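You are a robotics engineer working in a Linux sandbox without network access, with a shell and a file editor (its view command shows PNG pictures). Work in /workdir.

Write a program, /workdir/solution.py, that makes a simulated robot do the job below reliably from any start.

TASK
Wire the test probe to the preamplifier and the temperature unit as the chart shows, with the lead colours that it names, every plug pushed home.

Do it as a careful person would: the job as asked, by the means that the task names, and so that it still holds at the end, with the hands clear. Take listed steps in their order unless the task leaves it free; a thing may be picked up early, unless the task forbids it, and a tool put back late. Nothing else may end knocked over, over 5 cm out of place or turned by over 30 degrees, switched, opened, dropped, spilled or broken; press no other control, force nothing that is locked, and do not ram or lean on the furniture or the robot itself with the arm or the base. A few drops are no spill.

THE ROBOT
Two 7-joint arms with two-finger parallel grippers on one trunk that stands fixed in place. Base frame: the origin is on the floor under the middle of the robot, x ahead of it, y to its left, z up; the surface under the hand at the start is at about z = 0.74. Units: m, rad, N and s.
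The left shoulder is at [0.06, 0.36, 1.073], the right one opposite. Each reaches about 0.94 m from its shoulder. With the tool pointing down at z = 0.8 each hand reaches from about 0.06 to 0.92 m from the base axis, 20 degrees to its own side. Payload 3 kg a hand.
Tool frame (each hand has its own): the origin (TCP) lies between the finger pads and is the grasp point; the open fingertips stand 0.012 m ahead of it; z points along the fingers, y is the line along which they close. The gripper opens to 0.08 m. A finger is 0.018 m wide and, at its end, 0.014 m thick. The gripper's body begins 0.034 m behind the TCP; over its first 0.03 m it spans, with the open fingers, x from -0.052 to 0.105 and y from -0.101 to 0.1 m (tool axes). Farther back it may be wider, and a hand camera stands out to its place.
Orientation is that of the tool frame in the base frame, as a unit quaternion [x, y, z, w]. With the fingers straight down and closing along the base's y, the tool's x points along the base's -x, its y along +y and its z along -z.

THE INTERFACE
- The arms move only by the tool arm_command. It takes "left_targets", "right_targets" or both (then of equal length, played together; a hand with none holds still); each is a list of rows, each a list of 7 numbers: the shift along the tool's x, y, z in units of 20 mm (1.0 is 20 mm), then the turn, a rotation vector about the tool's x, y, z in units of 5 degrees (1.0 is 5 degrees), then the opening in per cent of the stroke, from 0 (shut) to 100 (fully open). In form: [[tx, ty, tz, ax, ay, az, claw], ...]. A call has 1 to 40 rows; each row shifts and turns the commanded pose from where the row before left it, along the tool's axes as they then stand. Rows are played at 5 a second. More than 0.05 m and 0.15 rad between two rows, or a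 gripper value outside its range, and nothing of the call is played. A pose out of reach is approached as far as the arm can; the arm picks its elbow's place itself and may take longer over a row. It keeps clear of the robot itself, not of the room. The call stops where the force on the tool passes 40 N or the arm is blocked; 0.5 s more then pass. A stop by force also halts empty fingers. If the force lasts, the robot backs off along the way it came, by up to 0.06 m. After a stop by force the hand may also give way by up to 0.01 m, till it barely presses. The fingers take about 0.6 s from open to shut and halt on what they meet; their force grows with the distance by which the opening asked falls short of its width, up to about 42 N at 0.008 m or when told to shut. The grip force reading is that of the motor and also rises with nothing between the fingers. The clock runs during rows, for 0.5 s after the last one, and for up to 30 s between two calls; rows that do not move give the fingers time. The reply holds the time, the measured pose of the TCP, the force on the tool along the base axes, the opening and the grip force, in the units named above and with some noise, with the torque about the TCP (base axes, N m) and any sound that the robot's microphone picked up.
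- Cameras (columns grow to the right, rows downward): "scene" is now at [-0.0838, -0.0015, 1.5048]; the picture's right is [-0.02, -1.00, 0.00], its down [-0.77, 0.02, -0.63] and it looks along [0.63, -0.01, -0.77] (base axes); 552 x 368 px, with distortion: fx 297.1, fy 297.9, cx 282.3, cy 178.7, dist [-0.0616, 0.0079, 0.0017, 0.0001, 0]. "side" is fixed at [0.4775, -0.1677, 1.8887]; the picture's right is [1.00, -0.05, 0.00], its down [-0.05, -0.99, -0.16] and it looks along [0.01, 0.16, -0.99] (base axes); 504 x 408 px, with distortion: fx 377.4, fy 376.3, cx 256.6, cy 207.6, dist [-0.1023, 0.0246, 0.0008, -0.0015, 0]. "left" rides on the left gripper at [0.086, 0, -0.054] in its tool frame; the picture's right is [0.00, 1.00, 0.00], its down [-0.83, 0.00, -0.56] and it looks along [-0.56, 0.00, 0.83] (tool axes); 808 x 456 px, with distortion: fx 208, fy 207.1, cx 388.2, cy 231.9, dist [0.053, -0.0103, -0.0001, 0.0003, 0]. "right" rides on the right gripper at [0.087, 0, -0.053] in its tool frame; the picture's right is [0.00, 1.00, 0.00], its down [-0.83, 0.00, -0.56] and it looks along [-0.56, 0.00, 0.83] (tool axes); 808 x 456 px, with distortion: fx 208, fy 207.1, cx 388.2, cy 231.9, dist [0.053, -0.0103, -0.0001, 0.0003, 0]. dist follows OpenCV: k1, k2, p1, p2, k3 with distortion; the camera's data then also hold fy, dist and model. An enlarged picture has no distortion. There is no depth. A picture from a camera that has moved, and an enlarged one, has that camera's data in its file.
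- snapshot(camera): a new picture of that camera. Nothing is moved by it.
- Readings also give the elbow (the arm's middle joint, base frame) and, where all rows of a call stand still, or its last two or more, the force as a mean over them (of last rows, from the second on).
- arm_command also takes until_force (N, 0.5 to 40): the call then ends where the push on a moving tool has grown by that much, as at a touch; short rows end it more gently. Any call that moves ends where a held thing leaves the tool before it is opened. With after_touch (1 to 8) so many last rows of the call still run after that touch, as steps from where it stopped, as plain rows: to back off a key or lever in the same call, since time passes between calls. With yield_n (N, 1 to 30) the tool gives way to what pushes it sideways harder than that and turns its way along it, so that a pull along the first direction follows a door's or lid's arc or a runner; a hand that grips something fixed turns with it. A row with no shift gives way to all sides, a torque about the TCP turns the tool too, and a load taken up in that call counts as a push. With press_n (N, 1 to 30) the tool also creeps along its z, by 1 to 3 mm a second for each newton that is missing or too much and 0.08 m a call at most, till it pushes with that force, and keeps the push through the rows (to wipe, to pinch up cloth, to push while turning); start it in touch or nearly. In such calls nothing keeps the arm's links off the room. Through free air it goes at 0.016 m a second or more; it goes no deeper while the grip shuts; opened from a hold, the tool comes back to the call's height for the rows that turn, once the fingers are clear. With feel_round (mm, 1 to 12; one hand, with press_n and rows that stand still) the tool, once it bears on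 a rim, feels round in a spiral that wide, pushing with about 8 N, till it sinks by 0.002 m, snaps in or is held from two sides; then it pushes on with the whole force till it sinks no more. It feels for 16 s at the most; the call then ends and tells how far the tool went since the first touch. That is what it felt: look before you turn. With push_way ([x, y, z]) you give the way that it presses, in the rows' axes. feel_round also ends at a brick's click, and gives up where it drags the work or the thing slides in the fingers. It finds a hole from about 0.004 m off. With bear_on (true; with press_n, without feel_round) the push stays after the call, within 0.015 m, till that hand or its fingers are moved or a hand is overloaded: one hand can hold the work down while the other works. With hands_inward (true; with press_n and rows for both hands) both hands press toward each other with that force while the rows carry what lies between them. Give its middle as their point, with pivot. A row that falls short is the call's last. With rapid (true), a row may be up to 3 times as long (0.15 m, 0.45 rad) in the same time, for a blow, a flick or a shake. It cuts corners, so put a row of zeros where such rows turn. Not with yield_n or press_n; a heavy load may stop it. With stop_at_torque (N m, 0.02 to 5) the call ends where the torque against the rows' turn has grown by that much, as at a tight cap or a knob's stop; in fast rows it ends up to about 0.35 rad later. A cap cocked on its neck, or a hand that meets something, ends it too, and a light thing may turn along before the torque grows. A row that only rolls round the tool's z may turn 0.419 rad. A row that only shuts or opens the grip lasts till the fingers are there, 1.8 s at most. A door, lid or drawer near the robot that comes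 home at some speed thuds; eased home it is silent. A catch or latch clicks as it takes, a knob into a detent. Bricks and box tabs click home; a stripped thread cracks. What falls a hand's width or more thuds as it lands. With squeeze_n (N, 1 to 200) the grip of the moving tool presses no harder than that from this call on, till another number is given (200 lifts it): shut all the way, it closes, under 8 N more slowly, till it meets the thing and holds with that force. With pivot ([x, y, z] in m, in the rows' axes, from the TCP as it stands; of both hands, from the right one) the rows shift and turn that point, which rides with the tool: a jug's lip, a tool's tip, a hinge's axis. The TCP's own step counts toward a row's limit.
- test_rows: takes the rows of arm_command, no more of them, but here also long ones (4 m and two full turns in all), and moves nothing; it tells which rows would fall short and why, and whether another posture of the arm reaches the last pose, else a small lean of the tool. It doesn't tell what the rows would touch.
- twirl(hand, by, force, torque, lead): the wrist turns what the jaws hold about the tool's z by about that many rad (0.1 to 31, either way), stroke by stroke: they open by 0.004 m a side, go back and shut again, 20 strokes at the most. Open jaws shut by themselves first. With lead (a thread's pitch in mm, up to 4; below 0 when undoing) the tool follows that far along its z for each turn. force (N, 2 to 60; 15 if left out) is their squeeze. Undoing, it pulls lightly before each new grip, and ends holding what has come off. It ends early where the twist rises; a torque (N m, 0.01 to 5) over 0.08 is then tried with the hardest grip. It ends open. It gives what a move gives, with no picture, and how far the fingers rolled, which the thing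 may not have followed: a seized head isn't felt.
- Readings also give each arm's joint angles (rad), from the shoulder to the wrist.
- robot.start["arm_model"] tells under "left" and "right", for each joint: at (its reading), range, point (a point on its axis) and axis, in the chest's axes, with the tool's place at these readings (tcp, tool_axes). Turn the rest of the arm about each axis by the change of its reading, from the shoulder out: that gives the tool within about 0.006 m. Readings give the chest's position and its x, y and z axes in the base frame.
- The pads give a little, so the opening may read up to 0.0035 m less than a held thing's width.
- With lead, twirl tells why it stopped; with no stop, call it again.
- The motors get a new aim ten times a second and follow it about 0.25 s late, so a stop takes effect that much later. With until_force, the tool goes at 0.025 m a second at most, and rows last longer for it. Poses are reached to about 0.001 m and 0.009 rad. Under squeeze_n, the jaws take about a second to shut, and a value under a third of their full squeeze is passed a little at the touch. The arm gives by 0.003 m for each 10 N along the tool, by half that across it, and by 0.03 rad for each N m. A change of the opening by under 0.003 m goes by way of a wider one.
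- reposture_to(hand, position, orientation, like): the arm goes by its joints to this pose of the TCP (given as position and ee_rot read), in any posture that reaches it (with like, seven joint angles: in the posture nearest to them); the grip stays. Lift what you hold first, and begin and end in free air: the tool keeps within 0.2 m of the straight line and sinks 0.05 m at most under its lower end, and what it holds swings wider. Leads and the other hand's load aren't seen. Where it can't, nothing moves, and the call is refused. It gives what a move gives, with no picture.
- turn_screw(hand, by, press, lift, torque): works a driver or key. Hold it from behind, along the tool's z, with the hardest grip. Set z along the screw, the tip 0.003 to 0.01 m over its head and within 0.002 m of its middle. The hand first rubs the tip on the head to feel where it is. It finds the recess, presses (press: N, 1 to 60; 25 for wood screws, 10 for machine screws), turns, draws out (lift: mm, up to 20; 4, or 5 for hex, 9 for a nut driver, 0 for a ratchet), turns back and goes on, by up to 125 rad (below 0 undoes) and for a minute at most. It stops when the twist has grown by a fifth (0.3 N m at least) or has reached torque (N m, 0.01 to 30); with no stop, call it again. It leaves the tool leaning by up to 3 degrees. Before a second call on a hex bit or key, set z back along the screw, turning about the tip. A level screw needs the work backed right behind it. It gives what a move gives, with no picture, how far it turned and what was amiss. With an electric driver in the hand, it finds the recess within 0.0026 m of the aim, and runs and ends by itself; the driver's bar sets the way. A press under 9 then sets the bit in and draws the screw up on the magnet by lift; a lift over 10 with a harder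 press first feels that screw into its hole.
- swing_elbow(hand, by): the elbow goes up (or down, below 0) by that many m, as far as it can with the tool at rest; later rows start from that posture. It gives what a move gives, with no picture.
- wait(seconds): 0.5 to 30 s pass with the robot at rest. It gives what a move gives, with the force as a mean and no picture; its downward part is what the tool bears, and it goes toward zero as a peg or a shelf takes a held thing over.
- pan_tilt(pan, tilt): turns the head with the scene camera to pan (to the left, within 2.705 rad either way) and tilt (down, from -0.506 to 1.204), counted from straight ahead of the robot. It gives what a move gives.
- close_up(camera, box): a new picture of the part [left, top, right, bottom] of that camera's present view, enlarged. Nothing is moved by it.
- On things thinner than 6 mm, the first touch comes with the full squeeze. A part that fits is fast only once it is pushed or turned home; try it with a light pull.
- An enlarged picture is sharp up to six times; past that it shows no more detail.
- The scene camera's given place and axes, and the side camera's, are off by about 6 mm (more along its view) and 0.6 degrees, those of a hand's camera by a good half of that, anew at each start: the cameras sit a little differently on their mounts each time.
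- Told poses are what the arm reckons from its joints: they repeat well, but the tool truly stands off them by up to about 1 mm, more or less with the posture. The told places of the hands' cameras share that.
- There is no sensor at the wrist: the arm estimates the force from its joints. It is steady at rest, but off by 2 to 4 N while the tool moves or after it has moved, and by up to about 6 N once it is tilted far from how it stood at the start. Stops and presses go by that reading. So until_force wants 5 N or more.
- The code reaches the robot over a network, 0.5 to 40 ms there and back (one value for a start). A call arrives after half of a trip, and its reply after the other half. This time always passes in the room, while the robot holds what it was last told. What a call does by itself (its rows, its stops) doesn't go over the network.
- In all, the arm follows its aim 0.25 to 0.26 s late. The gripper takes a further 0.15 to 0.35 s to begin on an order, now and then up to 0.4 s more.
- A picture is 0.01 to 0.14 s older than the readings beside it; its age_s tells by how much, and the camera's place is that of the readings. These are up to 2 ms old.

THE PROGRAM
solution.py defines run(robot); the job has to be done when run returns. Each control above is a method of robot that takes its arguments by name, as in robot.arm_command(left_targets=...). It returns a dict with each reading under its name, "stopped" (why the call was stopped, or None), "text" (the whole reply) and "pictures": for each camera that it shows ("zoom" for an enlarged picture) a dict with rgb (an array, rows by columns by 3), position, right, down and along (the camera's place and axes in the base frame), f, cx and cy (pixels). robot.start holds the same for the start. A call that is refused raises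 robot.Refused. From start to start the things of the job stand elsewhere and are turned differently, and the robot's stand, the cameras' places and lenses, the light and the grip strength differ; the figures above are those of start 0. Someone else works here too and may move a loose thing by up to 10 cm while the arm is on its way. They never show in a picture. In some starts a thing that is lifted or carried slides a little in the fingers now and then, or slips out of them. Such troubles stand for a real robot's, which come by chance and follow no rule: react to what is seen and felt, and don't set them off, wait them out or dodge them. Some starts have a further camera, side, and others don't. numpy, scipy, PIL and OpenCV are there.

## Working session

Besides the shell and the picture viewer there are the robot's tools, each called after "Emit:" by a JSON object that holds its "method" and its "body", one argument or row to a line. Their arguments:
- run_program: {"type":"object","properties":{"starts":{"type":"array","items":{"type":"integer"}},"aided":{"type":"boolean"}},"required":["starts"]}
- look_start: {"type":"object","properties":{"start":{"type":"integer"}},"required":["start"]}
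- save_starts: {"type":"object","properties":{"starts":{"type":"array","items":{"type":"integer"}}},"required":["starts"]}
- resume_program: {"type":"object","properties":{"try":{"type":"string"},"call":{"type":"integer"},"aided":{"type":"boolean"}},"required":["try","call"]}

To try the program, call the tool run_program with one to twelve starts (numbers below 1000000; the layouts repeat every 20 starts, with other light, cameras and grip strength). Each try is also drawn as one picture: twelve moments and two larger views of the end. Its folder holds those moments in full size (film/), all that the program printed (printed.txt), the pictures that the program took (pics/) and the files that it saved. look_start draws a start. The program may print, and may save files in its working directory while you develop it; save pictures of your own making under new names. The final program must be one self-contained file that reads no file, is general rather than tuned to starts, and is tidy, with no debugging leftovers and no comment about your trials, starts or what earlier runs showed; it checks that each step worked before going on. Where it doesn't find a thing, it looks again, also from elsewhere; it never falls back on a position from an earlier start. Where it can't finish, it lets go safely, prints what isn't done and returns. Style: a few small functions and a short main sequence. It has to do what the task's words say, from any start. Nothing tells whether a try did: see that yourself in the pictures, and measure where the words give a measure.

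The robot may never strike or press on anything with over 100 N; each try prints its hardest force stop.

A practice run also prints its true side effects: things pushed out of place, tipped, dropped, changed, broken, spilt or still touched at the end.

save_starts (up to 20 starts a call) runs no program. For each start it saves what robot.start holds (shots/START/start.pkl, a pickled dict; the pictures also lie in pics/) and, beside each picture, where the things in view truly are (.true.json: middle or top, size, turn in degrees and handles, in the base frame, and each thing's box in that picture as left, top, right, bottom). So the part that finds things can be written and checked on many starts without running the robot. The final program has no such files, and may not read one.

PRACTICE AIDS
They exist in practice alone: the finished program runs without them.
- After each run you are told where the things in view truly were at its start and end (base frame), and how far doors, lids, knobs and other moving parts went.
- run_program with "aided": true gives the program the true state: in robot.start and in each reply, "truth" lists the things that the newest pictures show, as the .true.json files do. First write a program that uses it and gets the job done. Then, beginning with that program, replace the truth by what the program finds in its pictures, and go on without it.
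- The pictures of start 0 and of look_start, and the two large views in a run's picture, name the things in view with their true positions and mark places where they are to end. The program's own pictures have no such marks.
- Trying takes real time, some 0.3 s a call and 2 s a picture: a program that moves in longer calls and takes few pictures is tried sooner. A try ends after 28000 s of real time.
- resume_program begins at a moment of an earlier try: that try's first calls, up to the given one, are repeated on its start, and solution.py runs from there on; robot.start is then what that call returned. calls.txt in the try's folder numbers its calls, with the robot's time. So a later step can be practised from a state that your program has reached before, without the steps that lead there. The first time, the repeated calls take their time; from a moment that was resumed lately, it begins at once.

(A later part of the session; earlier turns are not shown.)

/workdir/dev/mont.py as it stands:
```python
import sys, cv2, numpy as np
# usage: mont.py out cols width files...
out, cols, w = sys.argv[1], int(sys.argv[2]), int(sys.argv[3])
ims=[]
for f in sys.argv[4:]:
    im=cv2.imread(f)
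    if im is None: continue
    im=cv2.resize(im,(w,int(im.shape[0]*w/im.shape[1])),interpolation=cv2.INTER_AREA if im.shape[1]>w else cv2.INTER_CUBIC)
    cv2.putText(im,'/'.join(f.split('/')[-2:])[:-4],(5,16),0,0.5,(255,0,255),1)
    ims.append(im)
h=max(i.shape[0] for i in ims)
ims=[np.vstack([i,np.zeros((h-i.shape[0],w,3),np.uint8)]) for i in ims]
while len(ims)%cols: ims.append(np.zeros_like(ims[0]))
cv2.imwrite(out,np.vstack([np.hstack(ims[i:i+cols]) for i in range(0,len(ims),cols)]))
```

View /workdir/start0/pics/000_scene.png

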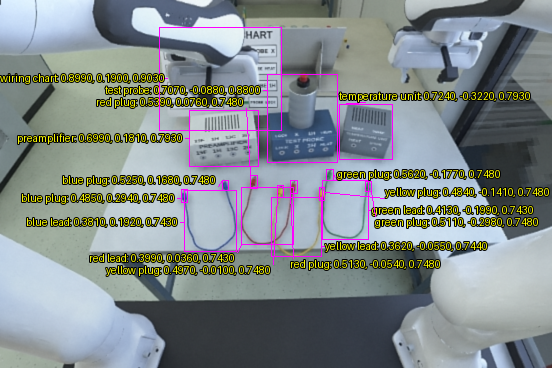

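View /workdir/start0/pics/000_left.png

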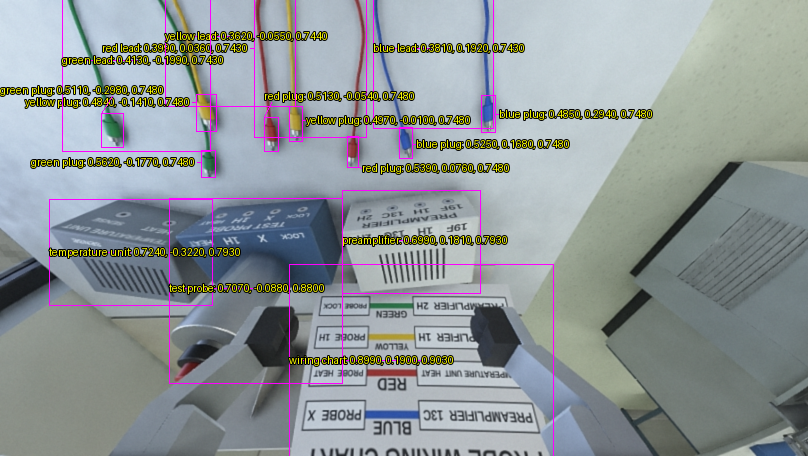

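View /workdir/v/scenes0.png

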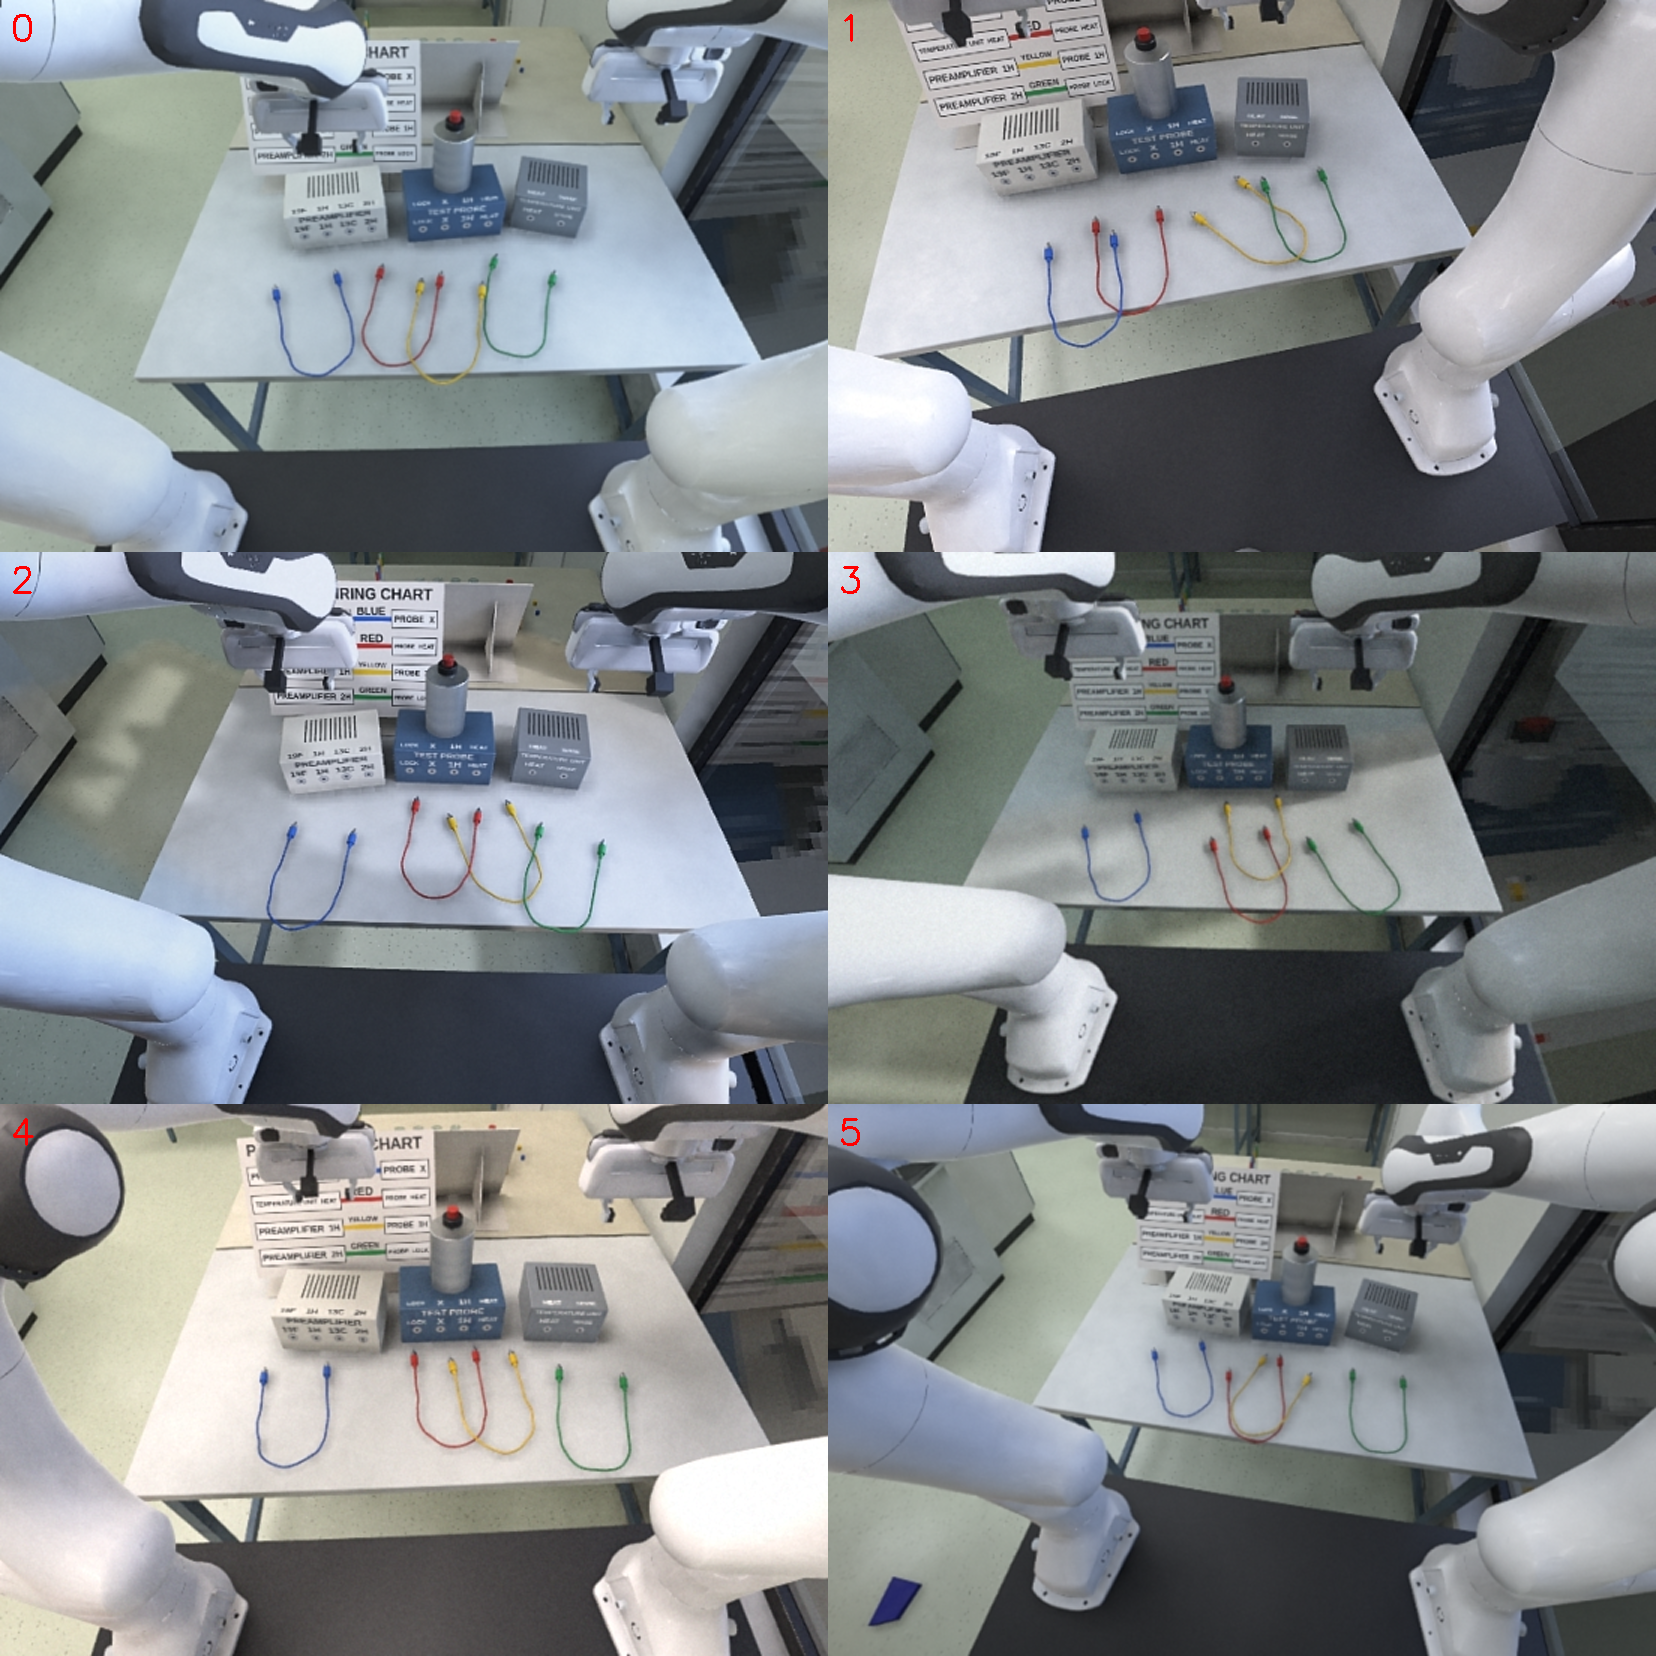

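```bash
cd /workdir; python3 dev/mont.py v/m.png 3 600 runs/004_start3/left_v{0,1,2,3,4,5,6,7,8}.png; cat runs/004_start3/log.txt | cut -c1-120 | head -40; python3 - <<'E'
import json,glob
for st in range(20):
    tr={}
    for f in glob.glob(f'shots/{st}/pics/*.true.json'):
        for t in json.load(open(f))['things']:
            tr[(t['name'],tuple(t.get('centre',t.get('top'))))]=t
    s=''
    for n in ('preamplifier','test probe','temperature unit','wiring chart'):
        for k,t in tr.items():
            if k[0]==n: s+=f" {n[:4]}({k[1][0]:.2f},{k[1][1]:.2f},{t['yaw']+90:.0f})"
    s+=' |'
    for c in ('blue','red','yellow','green'):
        for k,t in sorted(tr.items(),key=lambda kv:-kv[0][1][1]):
            if k[0]==c+' plug': s+=f" {c[0]}({k[1][0]:.2f},{k[1][1]:.2f},{t['yaw']+90:.0f})"
    print(st,s)
E
```

```text
0  prea(0.70,0.18,8) test(0.71,-0.09,5) temp(0.72,-0.32,-15) wiri(0.90,0.19,0) | b(0.48,0.29,17) b(0.53,0.17,17) r(0.54,0.08,-11) r(0.51,-0.05,-12) y(0.50,-0.01,-10) y(0.48,-0.14,-9) g(0.56,-0.18,-23) g(0.51,-0.30,-23)
1  prea(0.71,0.29,1) test(0.70,0.01,0) temp(0.69,-0.23,-14) wiri(0.90,0.30,0) | b(0.45,0.28,2) b(0.46,0.15,2) r(0.50,0.18,0) r(0.50,0.05,0) y(0.48,-0.03,36) y(0.55,-0.14,36) g(0.54,-0.18,2) g(0.54,-0.32,1)
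2  prea(0.64,0.24,9) test(0.66,-0.01,-1) temp(0.67,-0.26,-8) wiri(0.85,0.21,-1) | b(0.45,0.31,-6) b(0.43,0.18,-6) r(0.53,0.05,-7) r(0.50,-0.09,-9) y(0.48,-0.03,18) y(0.52,-0.16,18) g(0.46,-0.22,-19) g(0.42,-0.34,-19)
3  prea(0.65,0.34,2) test(0.66,0.08,1) temp(0.66,-0.15,1) | b(0.44,0.43,22) b(0.49,0.31,22) r(0.41,0.11,17) r(0.44,-0.01,15) y(0.52,0.09,9) y(0.54,-0.04,10) g(0.41,-0.12,26) g(0.47,-0.24,26)
4  prea(0.65,0.17,-5) test(0.66,-0.09,0) temp(0.65,-0.33,-5) wiri(0.84,0.15,1) | b(0.50,0.31,4) b(0.51,0.18,4) r(0.54,-0.00,2) r(0.54,-0.13,2) y(0.51,-0.08,7) y(0.53,-0.21,6) g(0.48,-0.30,-12) g(0.46,-0.43,-12)
5  prea(0.69,0.26,-3) test(0.68,0.02,2) temp(0.72,-0.23,-14) | b(0.51,0.38,24) b(0.56,0.26,24) r(0.47,0.16,10) r(0.54,0.04,9) y(0.53,0.08,-20) y(0.49,-0.04,-21) g(0.52,-0.16,-2) g(0.52,-0.29,-2)
6  prea(0.64,0.28,1) test(0.65,0.01,-4) temp(0.70,-0.23,-19) | b(0.49,0.40,13) b(0.52,0.27,13) r(0.50,0.19,8) r(0.52,0.06,8) y(0.44,0.10,12) y(0.46,-0.03,11) g(0.42,-0.17,11) g(0.45,-0.30,11)
7  prea(0.66,0.27,-3) test(0.66,0.01,3) temp(0.66,-0.22,-18) wiri(0.85,0.29,0) | b(0.40,0.37,24) b(0.45,0.25,26) r(0.53,0.20,-10) r(0.51,0.07,-5) y(0.49,0.02,-6) y(0.48,-0.11,-6) g(0.52,-0.22,-22) g(0.47,-0.34,-22)
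8  prea(0.75,0.23,3) test(0.77,-0.03,-2) temp(0.81,-0.25,1) | b(0.53,0.20,-14) b(0.52,0.07,-13) r(0.62,0.21,-10) r(0.60,0.08,-6) y(0.57,0.03,-1) y(0.57,-0.11,-1) g(0.57,-0.23,18) g(0.61,-0.36,18)
9  prea(0.64,0.14,6) test(0.65,-0.12,4) temp(0.66,-0.36,-3) wiri(0.83,0.15,1) | b(0.49,0.22,-8) b(0.47,0.09,-8) r(0.46,0.02,5) r(0.45,-0.12,2) y(0.45,-0.05,22) y(0.50,-0.17,25) g(0.48,-0.36,-15) g(0.45,-0.49,-15)
10  prea(0.64,0.17,0) test(0.66,-0.09,0) wiri(0.85,0.18,-1) | b(0.41,0.15,-28) b(0.35,0.04,-28) r(0.44,0.07,11) r(0.47,-0.06,11) y(0.49,-0.11,-7) y(0.48,-0.24,-7) g(0.56,-0.33,-6) g(0.55,-0.47,-6)
11  prea(0.80,0.30,10) temp(0.82,-0.19,0) | b(0.55,0.25,21) b(0.64,0.14,25) r(0.60,0.19,1) r(0.60,0.06,1) y(0.65,-0.01,-12) y(0.62,-0.14,-12) g(0.57,-0.18,-4) g(0.56,-0.31,-4)
12  prea(0.79,0.31,5) test(0.79,0.05,3) temp(0.79,-0.16,3) | b(0.58,0.41,-13) b(0.55,0.28,-13) r(0.62,0.24,-9) r(0.60,0.11,-9) y(0.60,0.03,7) y(0.64,-0.10,13) g(0.58,-0.03,-7) g(0.57,-0.15,-5)
13  prea(0.76,0.21,0) test(0.76,-0.03,3) temp(0.79,-0.24,3) | b(0.56,0.36,0) b(0.56,0.23,0) r(0.62,0.03,-19) r(0.57,-0.10,-19) y(0.56,-0.03,-8) y(0.54,-0.16,-11) g(0.62,-0.25,-9) g(0.60,-0.38,-9)
14  | b(0.50,0.25,2) b(0.50,0.12,2) r(0.54,0.02,-29) r(0.47,-0.09,-29) y(0.55,-0.12,-3) y(0.55,-0.26,-3) g(0.60,-0.36,-16) g(0.56,-0.49,-16)
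15  test(0.64,-0.14,4) temp(0.67,-0.38,-35) | b(0.45,0.20,-12) b(0.42,0.07,-12) r(0.50,0.05,-1) r(0.49,-0.08,-1) y(0.47,-0.15,5) y(0.48,-0.28,5) g(0.39,-0.35,33) g(0.46,-0.46,33)
16  prea(0.79,0.12,2) test(0.80,-0.13,-2) temp(0.79,-0.35,3) wiri(1.00,0.18,0) | b(0.61,0.24,20) b(0.65,0.11,20) r(0.63,0.02,-8) r(0.61,-0.11,-11) y(0.63,-0.06,-9) y(0.61,-0.19,-9) g(0.56,-0.34,32) g(0.64,-0.45,32)
17  prea(0.69,0.21,0) test(0.71,-0.03,-2) temp(0.70,-0.26,-2) wiri(0.89,0.24,-1) | b(0.50,0.34,0) b(0.50,0.20,0) r(0.49,0.11,37) r(0.54,0.00,31) y(0.54,-0.06,-22) y(0.50,-0.18,-27) g(0.50,-0.13,3) g(0.52,-0.26,5)
18  prea(0.69,0.14,4) test(0.69,-0.12,8) temp(0.73,-0.38,-24) wiri(0.90,0.14,-1) | b(0.47,0.23,13) b(0.50,0.10,13) r(0.48,-0.04,1) r(0.48,-0.17,1) y(0.53,-0.12,-8) y(0.51,-0.26,-7) g(0.44,-0.26,15) g(0.47,-0.39,15)
19  prea(0.74,0.11,7) test(0.76,-0.15,-4) temp(0.80,-0.38,-23) | b(0.54,0.20,-32) b(0.47,0.09,-32) r(0.57,0.07,7) r(0.61,-0.05,9) y(0.63,-0.15,-31) y(0.58,-0.27,-29) g(0.57,-0.33,21) g(0.62,-0.46,21)cat: runs/004_start3/log.txt: No such file or directory
```

View /workdir/v/m.png

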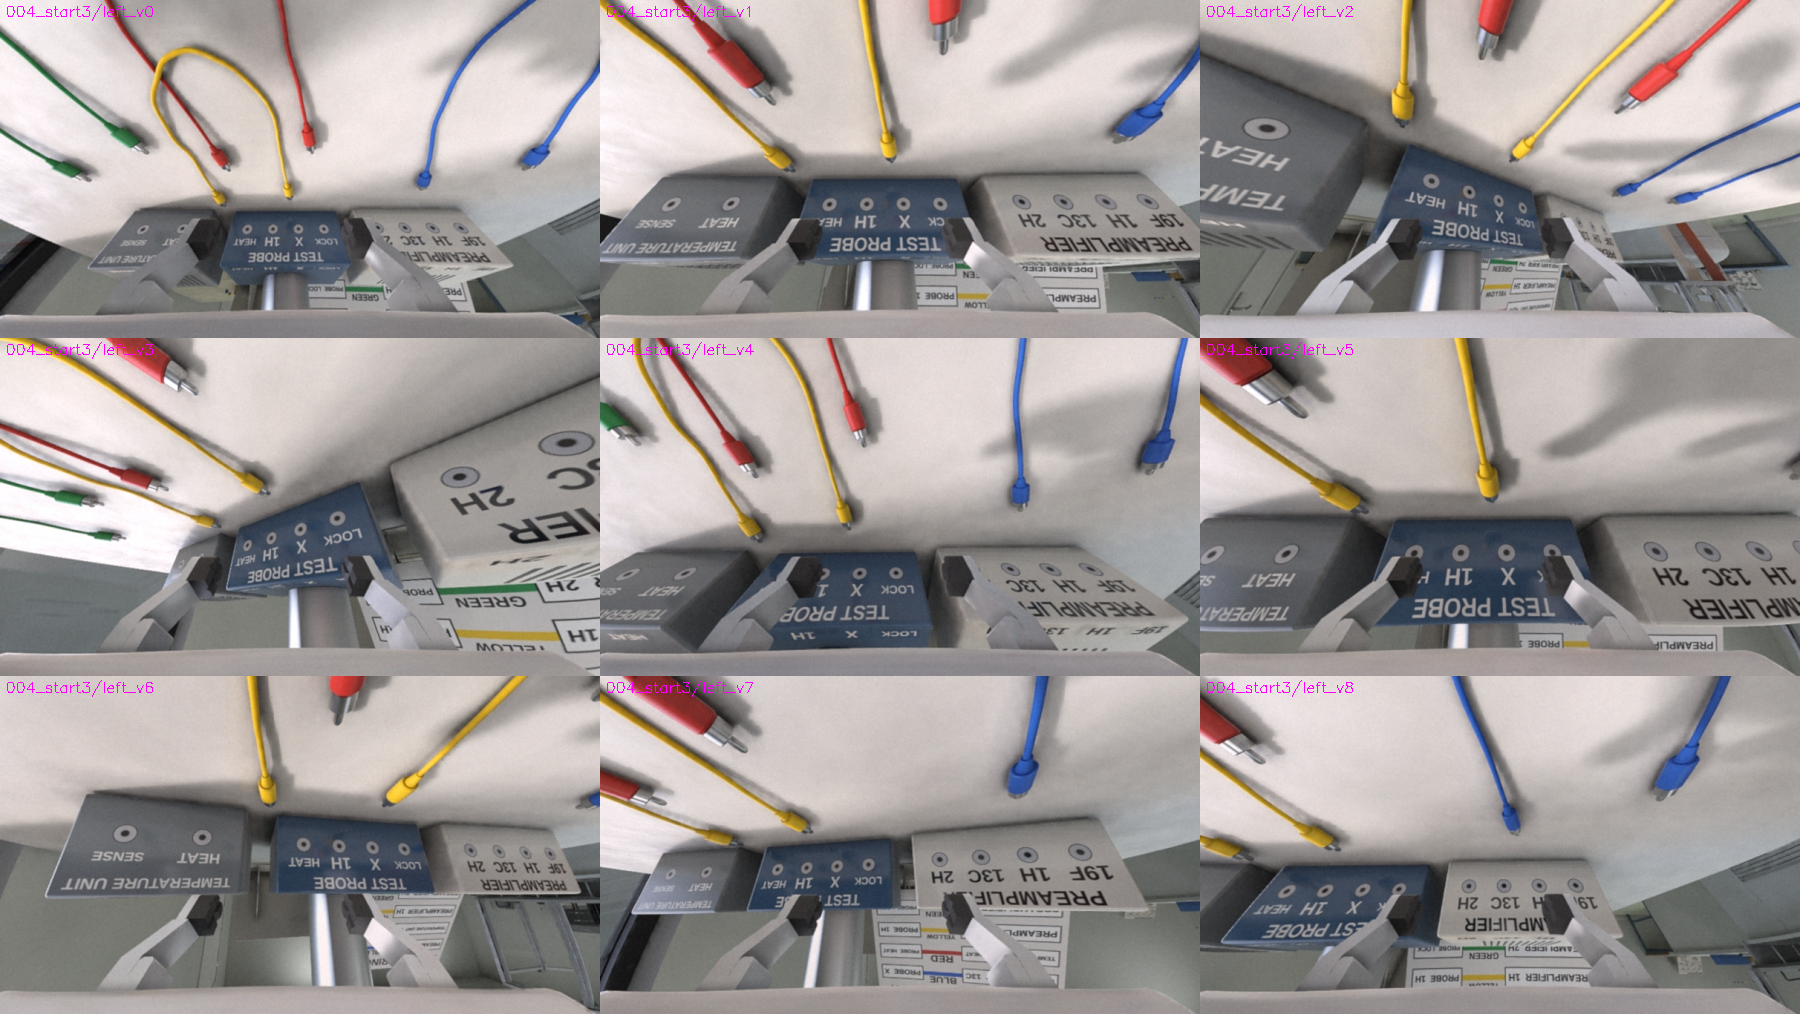

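```bash
cd /workdir; ls runs/005_start0/*.png runs/003_start0/*.png runs/002_start0/*.png | xargs -n1 basename | tr '\n' ' '; python3 dev/mont.py v/m.png 2 800 runs/004_start3/left_f1.png runs/004_start8/right_f1.png runs/005_start0/{a3,b1,c1}*.png
```

```text
a_chart.png a_left.png a_plug.png b_left.png b_sock.png b_sock2.png c_hand.png c_right.png c_scene.png film.png a0.png a1.png a2.png a3.png b0.png b1.png b2.png b3.png c1.png c2.png c3.png film.png b1.png b2.png c1.png c2.png film.png [ WARN:0@0.040] global loadsave.cpp:275 findDecoder imread_('runs/005_start0/a3*.png'): can't open/read file: check file path/integrity
```

View /workdir/v/m.png

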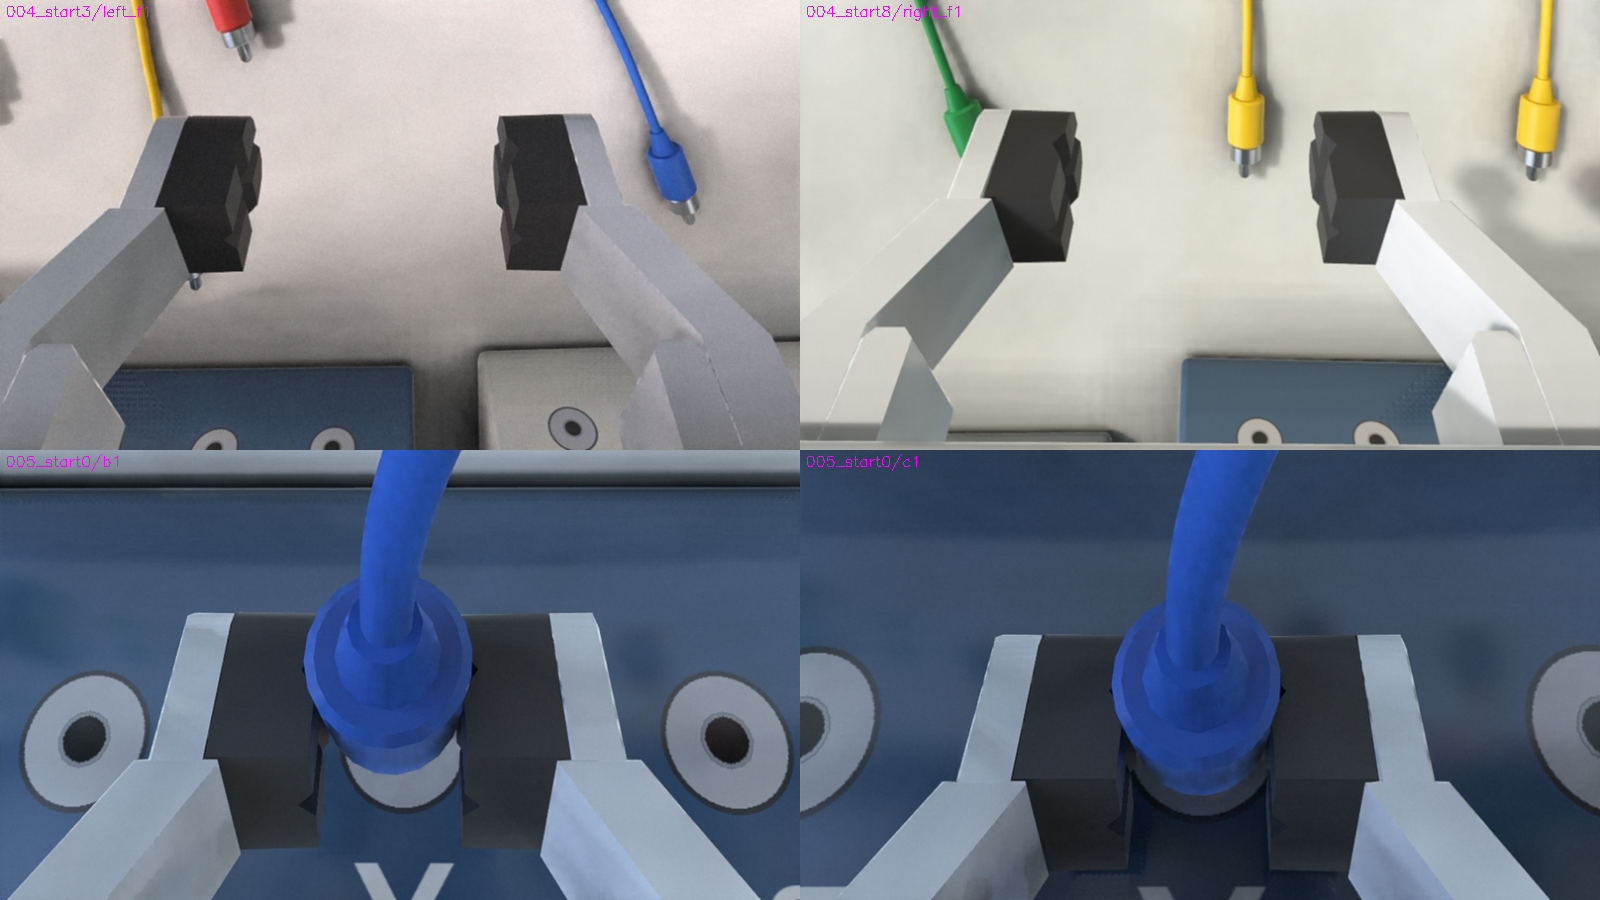

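```bash
cd /workdir; mkdir -p src; python3 - <<'E'
import pickle, numpy as np
for st in range(20):
    s=pickle.load(open(f'shots/{st}/start.pkl','rb'))
    print(st, np.round(s['left_position'],2), np.round(s['right_position'],2), np.round(s['left_ee_rot'],2), np.round(s['pictures']['scene']['position'],2), np.round(s['pictures']['scene']['along'],2), s['pictures']['scene']['rgb'].shape, round(s['pictures']['scene']['f']), list(s['pictures']))
print(s.keys())
E
cat runs/007_start0/calls.txt | head -5; ls runs/007_start0/pics | head; du -sh runs/*
```

```text
0 [0.53 0.14 1.08] [ 0.57 -0.37  1.11] [-0.  1.  0.  0.] [-0.08 -0.    1.5 ] [ 0.63 -0.01 -0.77] (368, 552, 3) 297 ['scene', 'right', 'left', 'side']
1 [0.59 0.23 1.13] [ 0.65 -0.18  1.06] [-0.  1.  0.  0.] [-0.09 -0.02  1.49] [ 0.51 -0.11 -0.86] (368, 552, 3) 301 ['scene', 'right', 'left', 'side']
2 [0.52 0.23 1.07] [ 0.49 -0.28  1.1 ] [0. 1. 0. 0.] [-0.09  0.    1.5 ] [ 0.6   0.02 -0.8 ] (368, 552, 3) 290 ['scene', 'right', 'left', 'side']
3 [0.48 0.29 1.15] [ 0.51 -0.15  1.12] [0. 1. 0. 0.] [-0.09  0.    1.5 ] [ 0.6   0.01 -0.8 ] (368, 552, 3) 252 ['scene', 'right', 'left', 'side']
4 [0.67 0.15 1.06] [ 0.5  -0.35  1.11] [-0.  1.  0.  0.] [-0.09 -0.    1.5 ] [ 0.62 -0.02 -0.79] (368, 552, 3) 305 ['scene', 'right', 'left', 'side']
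5 [0.53 0.29 1.15] [ 0.63 -0.2   1.06] [0. 1. 0. 0.] [-0.09  0.01  1.5 ] [ 0.6   0.1  -0.79] (368, 552, 3) 243 ['scene', 'right', 'left', 'side']
6 [0.47 0.27 1.14] [ 0.64 -0.24  1.09] [0. 1. 0. 0.] [-0.09 -0.    1.5 ] [ 0.61 -0.   -0.8 ] (368, 552, 3) 305 ['scene', 'right', 'left', 'side']
7 [0.53 0.26 1.05] [ 0.57 -0.18  1.06] [0. 1. 0. 0.] [-0.09  0.01  1.5 ] [ 0.61  0.05 -0.79] (368, 552, 3) 298 ['scene', 'right', 'left', 'side']
8 [0.49 0.17 1.06] [ 0.51 -0.2   1.06] [0. 1. 0. 0.] [-0.09 -0.01  1.5 ] [ 0.61 -0.12 -0.78] (368, 552, 3) 245 ['scene', 'right', 'left', 'side']
9 [0.52 0.03 1.11] [ 0.46 -0.3   1.1 ] [-0.  1.  0.  0.] [-0.09 -0.01  1.5 ] [ 0.61 -0.07 -0.79] (368, 552, 3) 245 ['scene', 'right', 'left', 'side']
10 [0.63 0.21 1.09] [ 0.43 -0.31  1.13] [-0.  1.  0. -0.] [-0.09 -0.01  1.5 ] [ 0.59 -0.04 -0.81] (368, 552, 3) 303 ['scene', 'right', 'left', 'side']
11 [0.51 0.26 1.13] [ 0.53 -0.18  1.13] [ 0.  1.  0. -0.] [-0.08 -0.    1.51] [ 0.68 -0.01 -0.73] (368, 552, 3) 285 ['scene', 'right', 'left', 'side']
12 [0.52 0.29 1.09] [ 0.53 -0.18  1.1 ] [0. 1. 0. 0.] [-0.09  0.04  1.52] [ 0.65  0.33 -0.68] (368, 552, 3) 255 ['scene', 'right', 'left', 'side']
13 [0.54 0.16 1.11] [ 0.58 -0.23  1.11] [0. 1. 0. 0.] [-0.08  0.    1.51] [ 0.66  0.03 -0.75] (368, 552, 3) 258 ['scene', 'right', 'left', 'side']
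14 [0.33 0.03 1.13] [ 0.39 -0.34  1.11] [0. 1. 0. 0.] [-0.09 -0.02  1.5 ] [ 0.58 -0.15 -0.8 ] (368, 552, 3) 301 ['scene', 'right', 'left', 'side']
15 [0.33 0.05 1.15] [ 0.43 -0.37  1.13] [-0.  1.  0.  0.] [-0.1  -0.03  1.5 ] [ 0.49 -0.21 -0.85] (368, 552, 3) 249 ['scene', 'right', 'left', 'side']
16 [0.66 0.12 1.14] [ 0.55 -0.43  1.12] [0. 1. 0. 0.] [-0.08 -0.01  1.51] [ 0.69 -0.11 -0.72] (368, 552, 3) 286 ['scene', 'right', 'left', 'side']
17 [0.66 0.19 1.13] [ 0.56 -0.27  1.13] [ 0.  1. -0.  0.] [-0.08 -0.    1.5 ] [ 0.63 -0.02 -0.77] (368, 552, 3) 262 ['scene', 'right', 'left', 'side']
18 [0.66 0.15 1.15] [ 0.54 -0.37  1.07] [-0.  1.  0.  0.] [-0.09 -0.02  1.5 ] [ 0.57 -0.17 -0.8 ] (368, 552, 3) 280 ['scene', 'right', 'left', 'side']
19 [0.51 0.11 1.05] [ 0.49 -0.39  1.07] [-0.  1.  0.  0.] [-0.08 -0.01  1.51] [ 0.65 -0.09 -0.75] (368, 552, 3) 250 ['scene', 'right', 'left', 'side']
dict_keys(['stopped', 'text', 'time', 'left_position', 'left_ee_rot', 'left_wrist_force', 'left_ft_torque', 'left_gripper_width', 'left_grip_force', 'left_joint angles', 'left_elbow', 'right_position', 'right_ee_rot', 'right_wrist_force', 'right_ft_torque', 'right_gripper_width', 'right_grip_force', 'right_joint angles', 'right_elbow', 'chest position', 'chest axes', 'head pan, tilt', 'pictures', 'arm_model'])
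1 3.5 s arm_command
2 4.4 s arm_command
3 5.8 s arm_command
4 5.8 s close_up
5 9.1 s arm_command
000_left.json
000_left.png
000_right.json
000_right.png
000_scene.json
000_scene.png
000_side.json
000_side.png
005_zoom.json
005_zoom.png
21M	runs/002_start0
25M	runs/003_start0
56M	runs/004_start0
59M	runs/004_start3
58M	runs/004_start4
55M	runs/004_start8
15M	runs/005_start0
12M	runs/006_start0
13M	runs/007_start0
```

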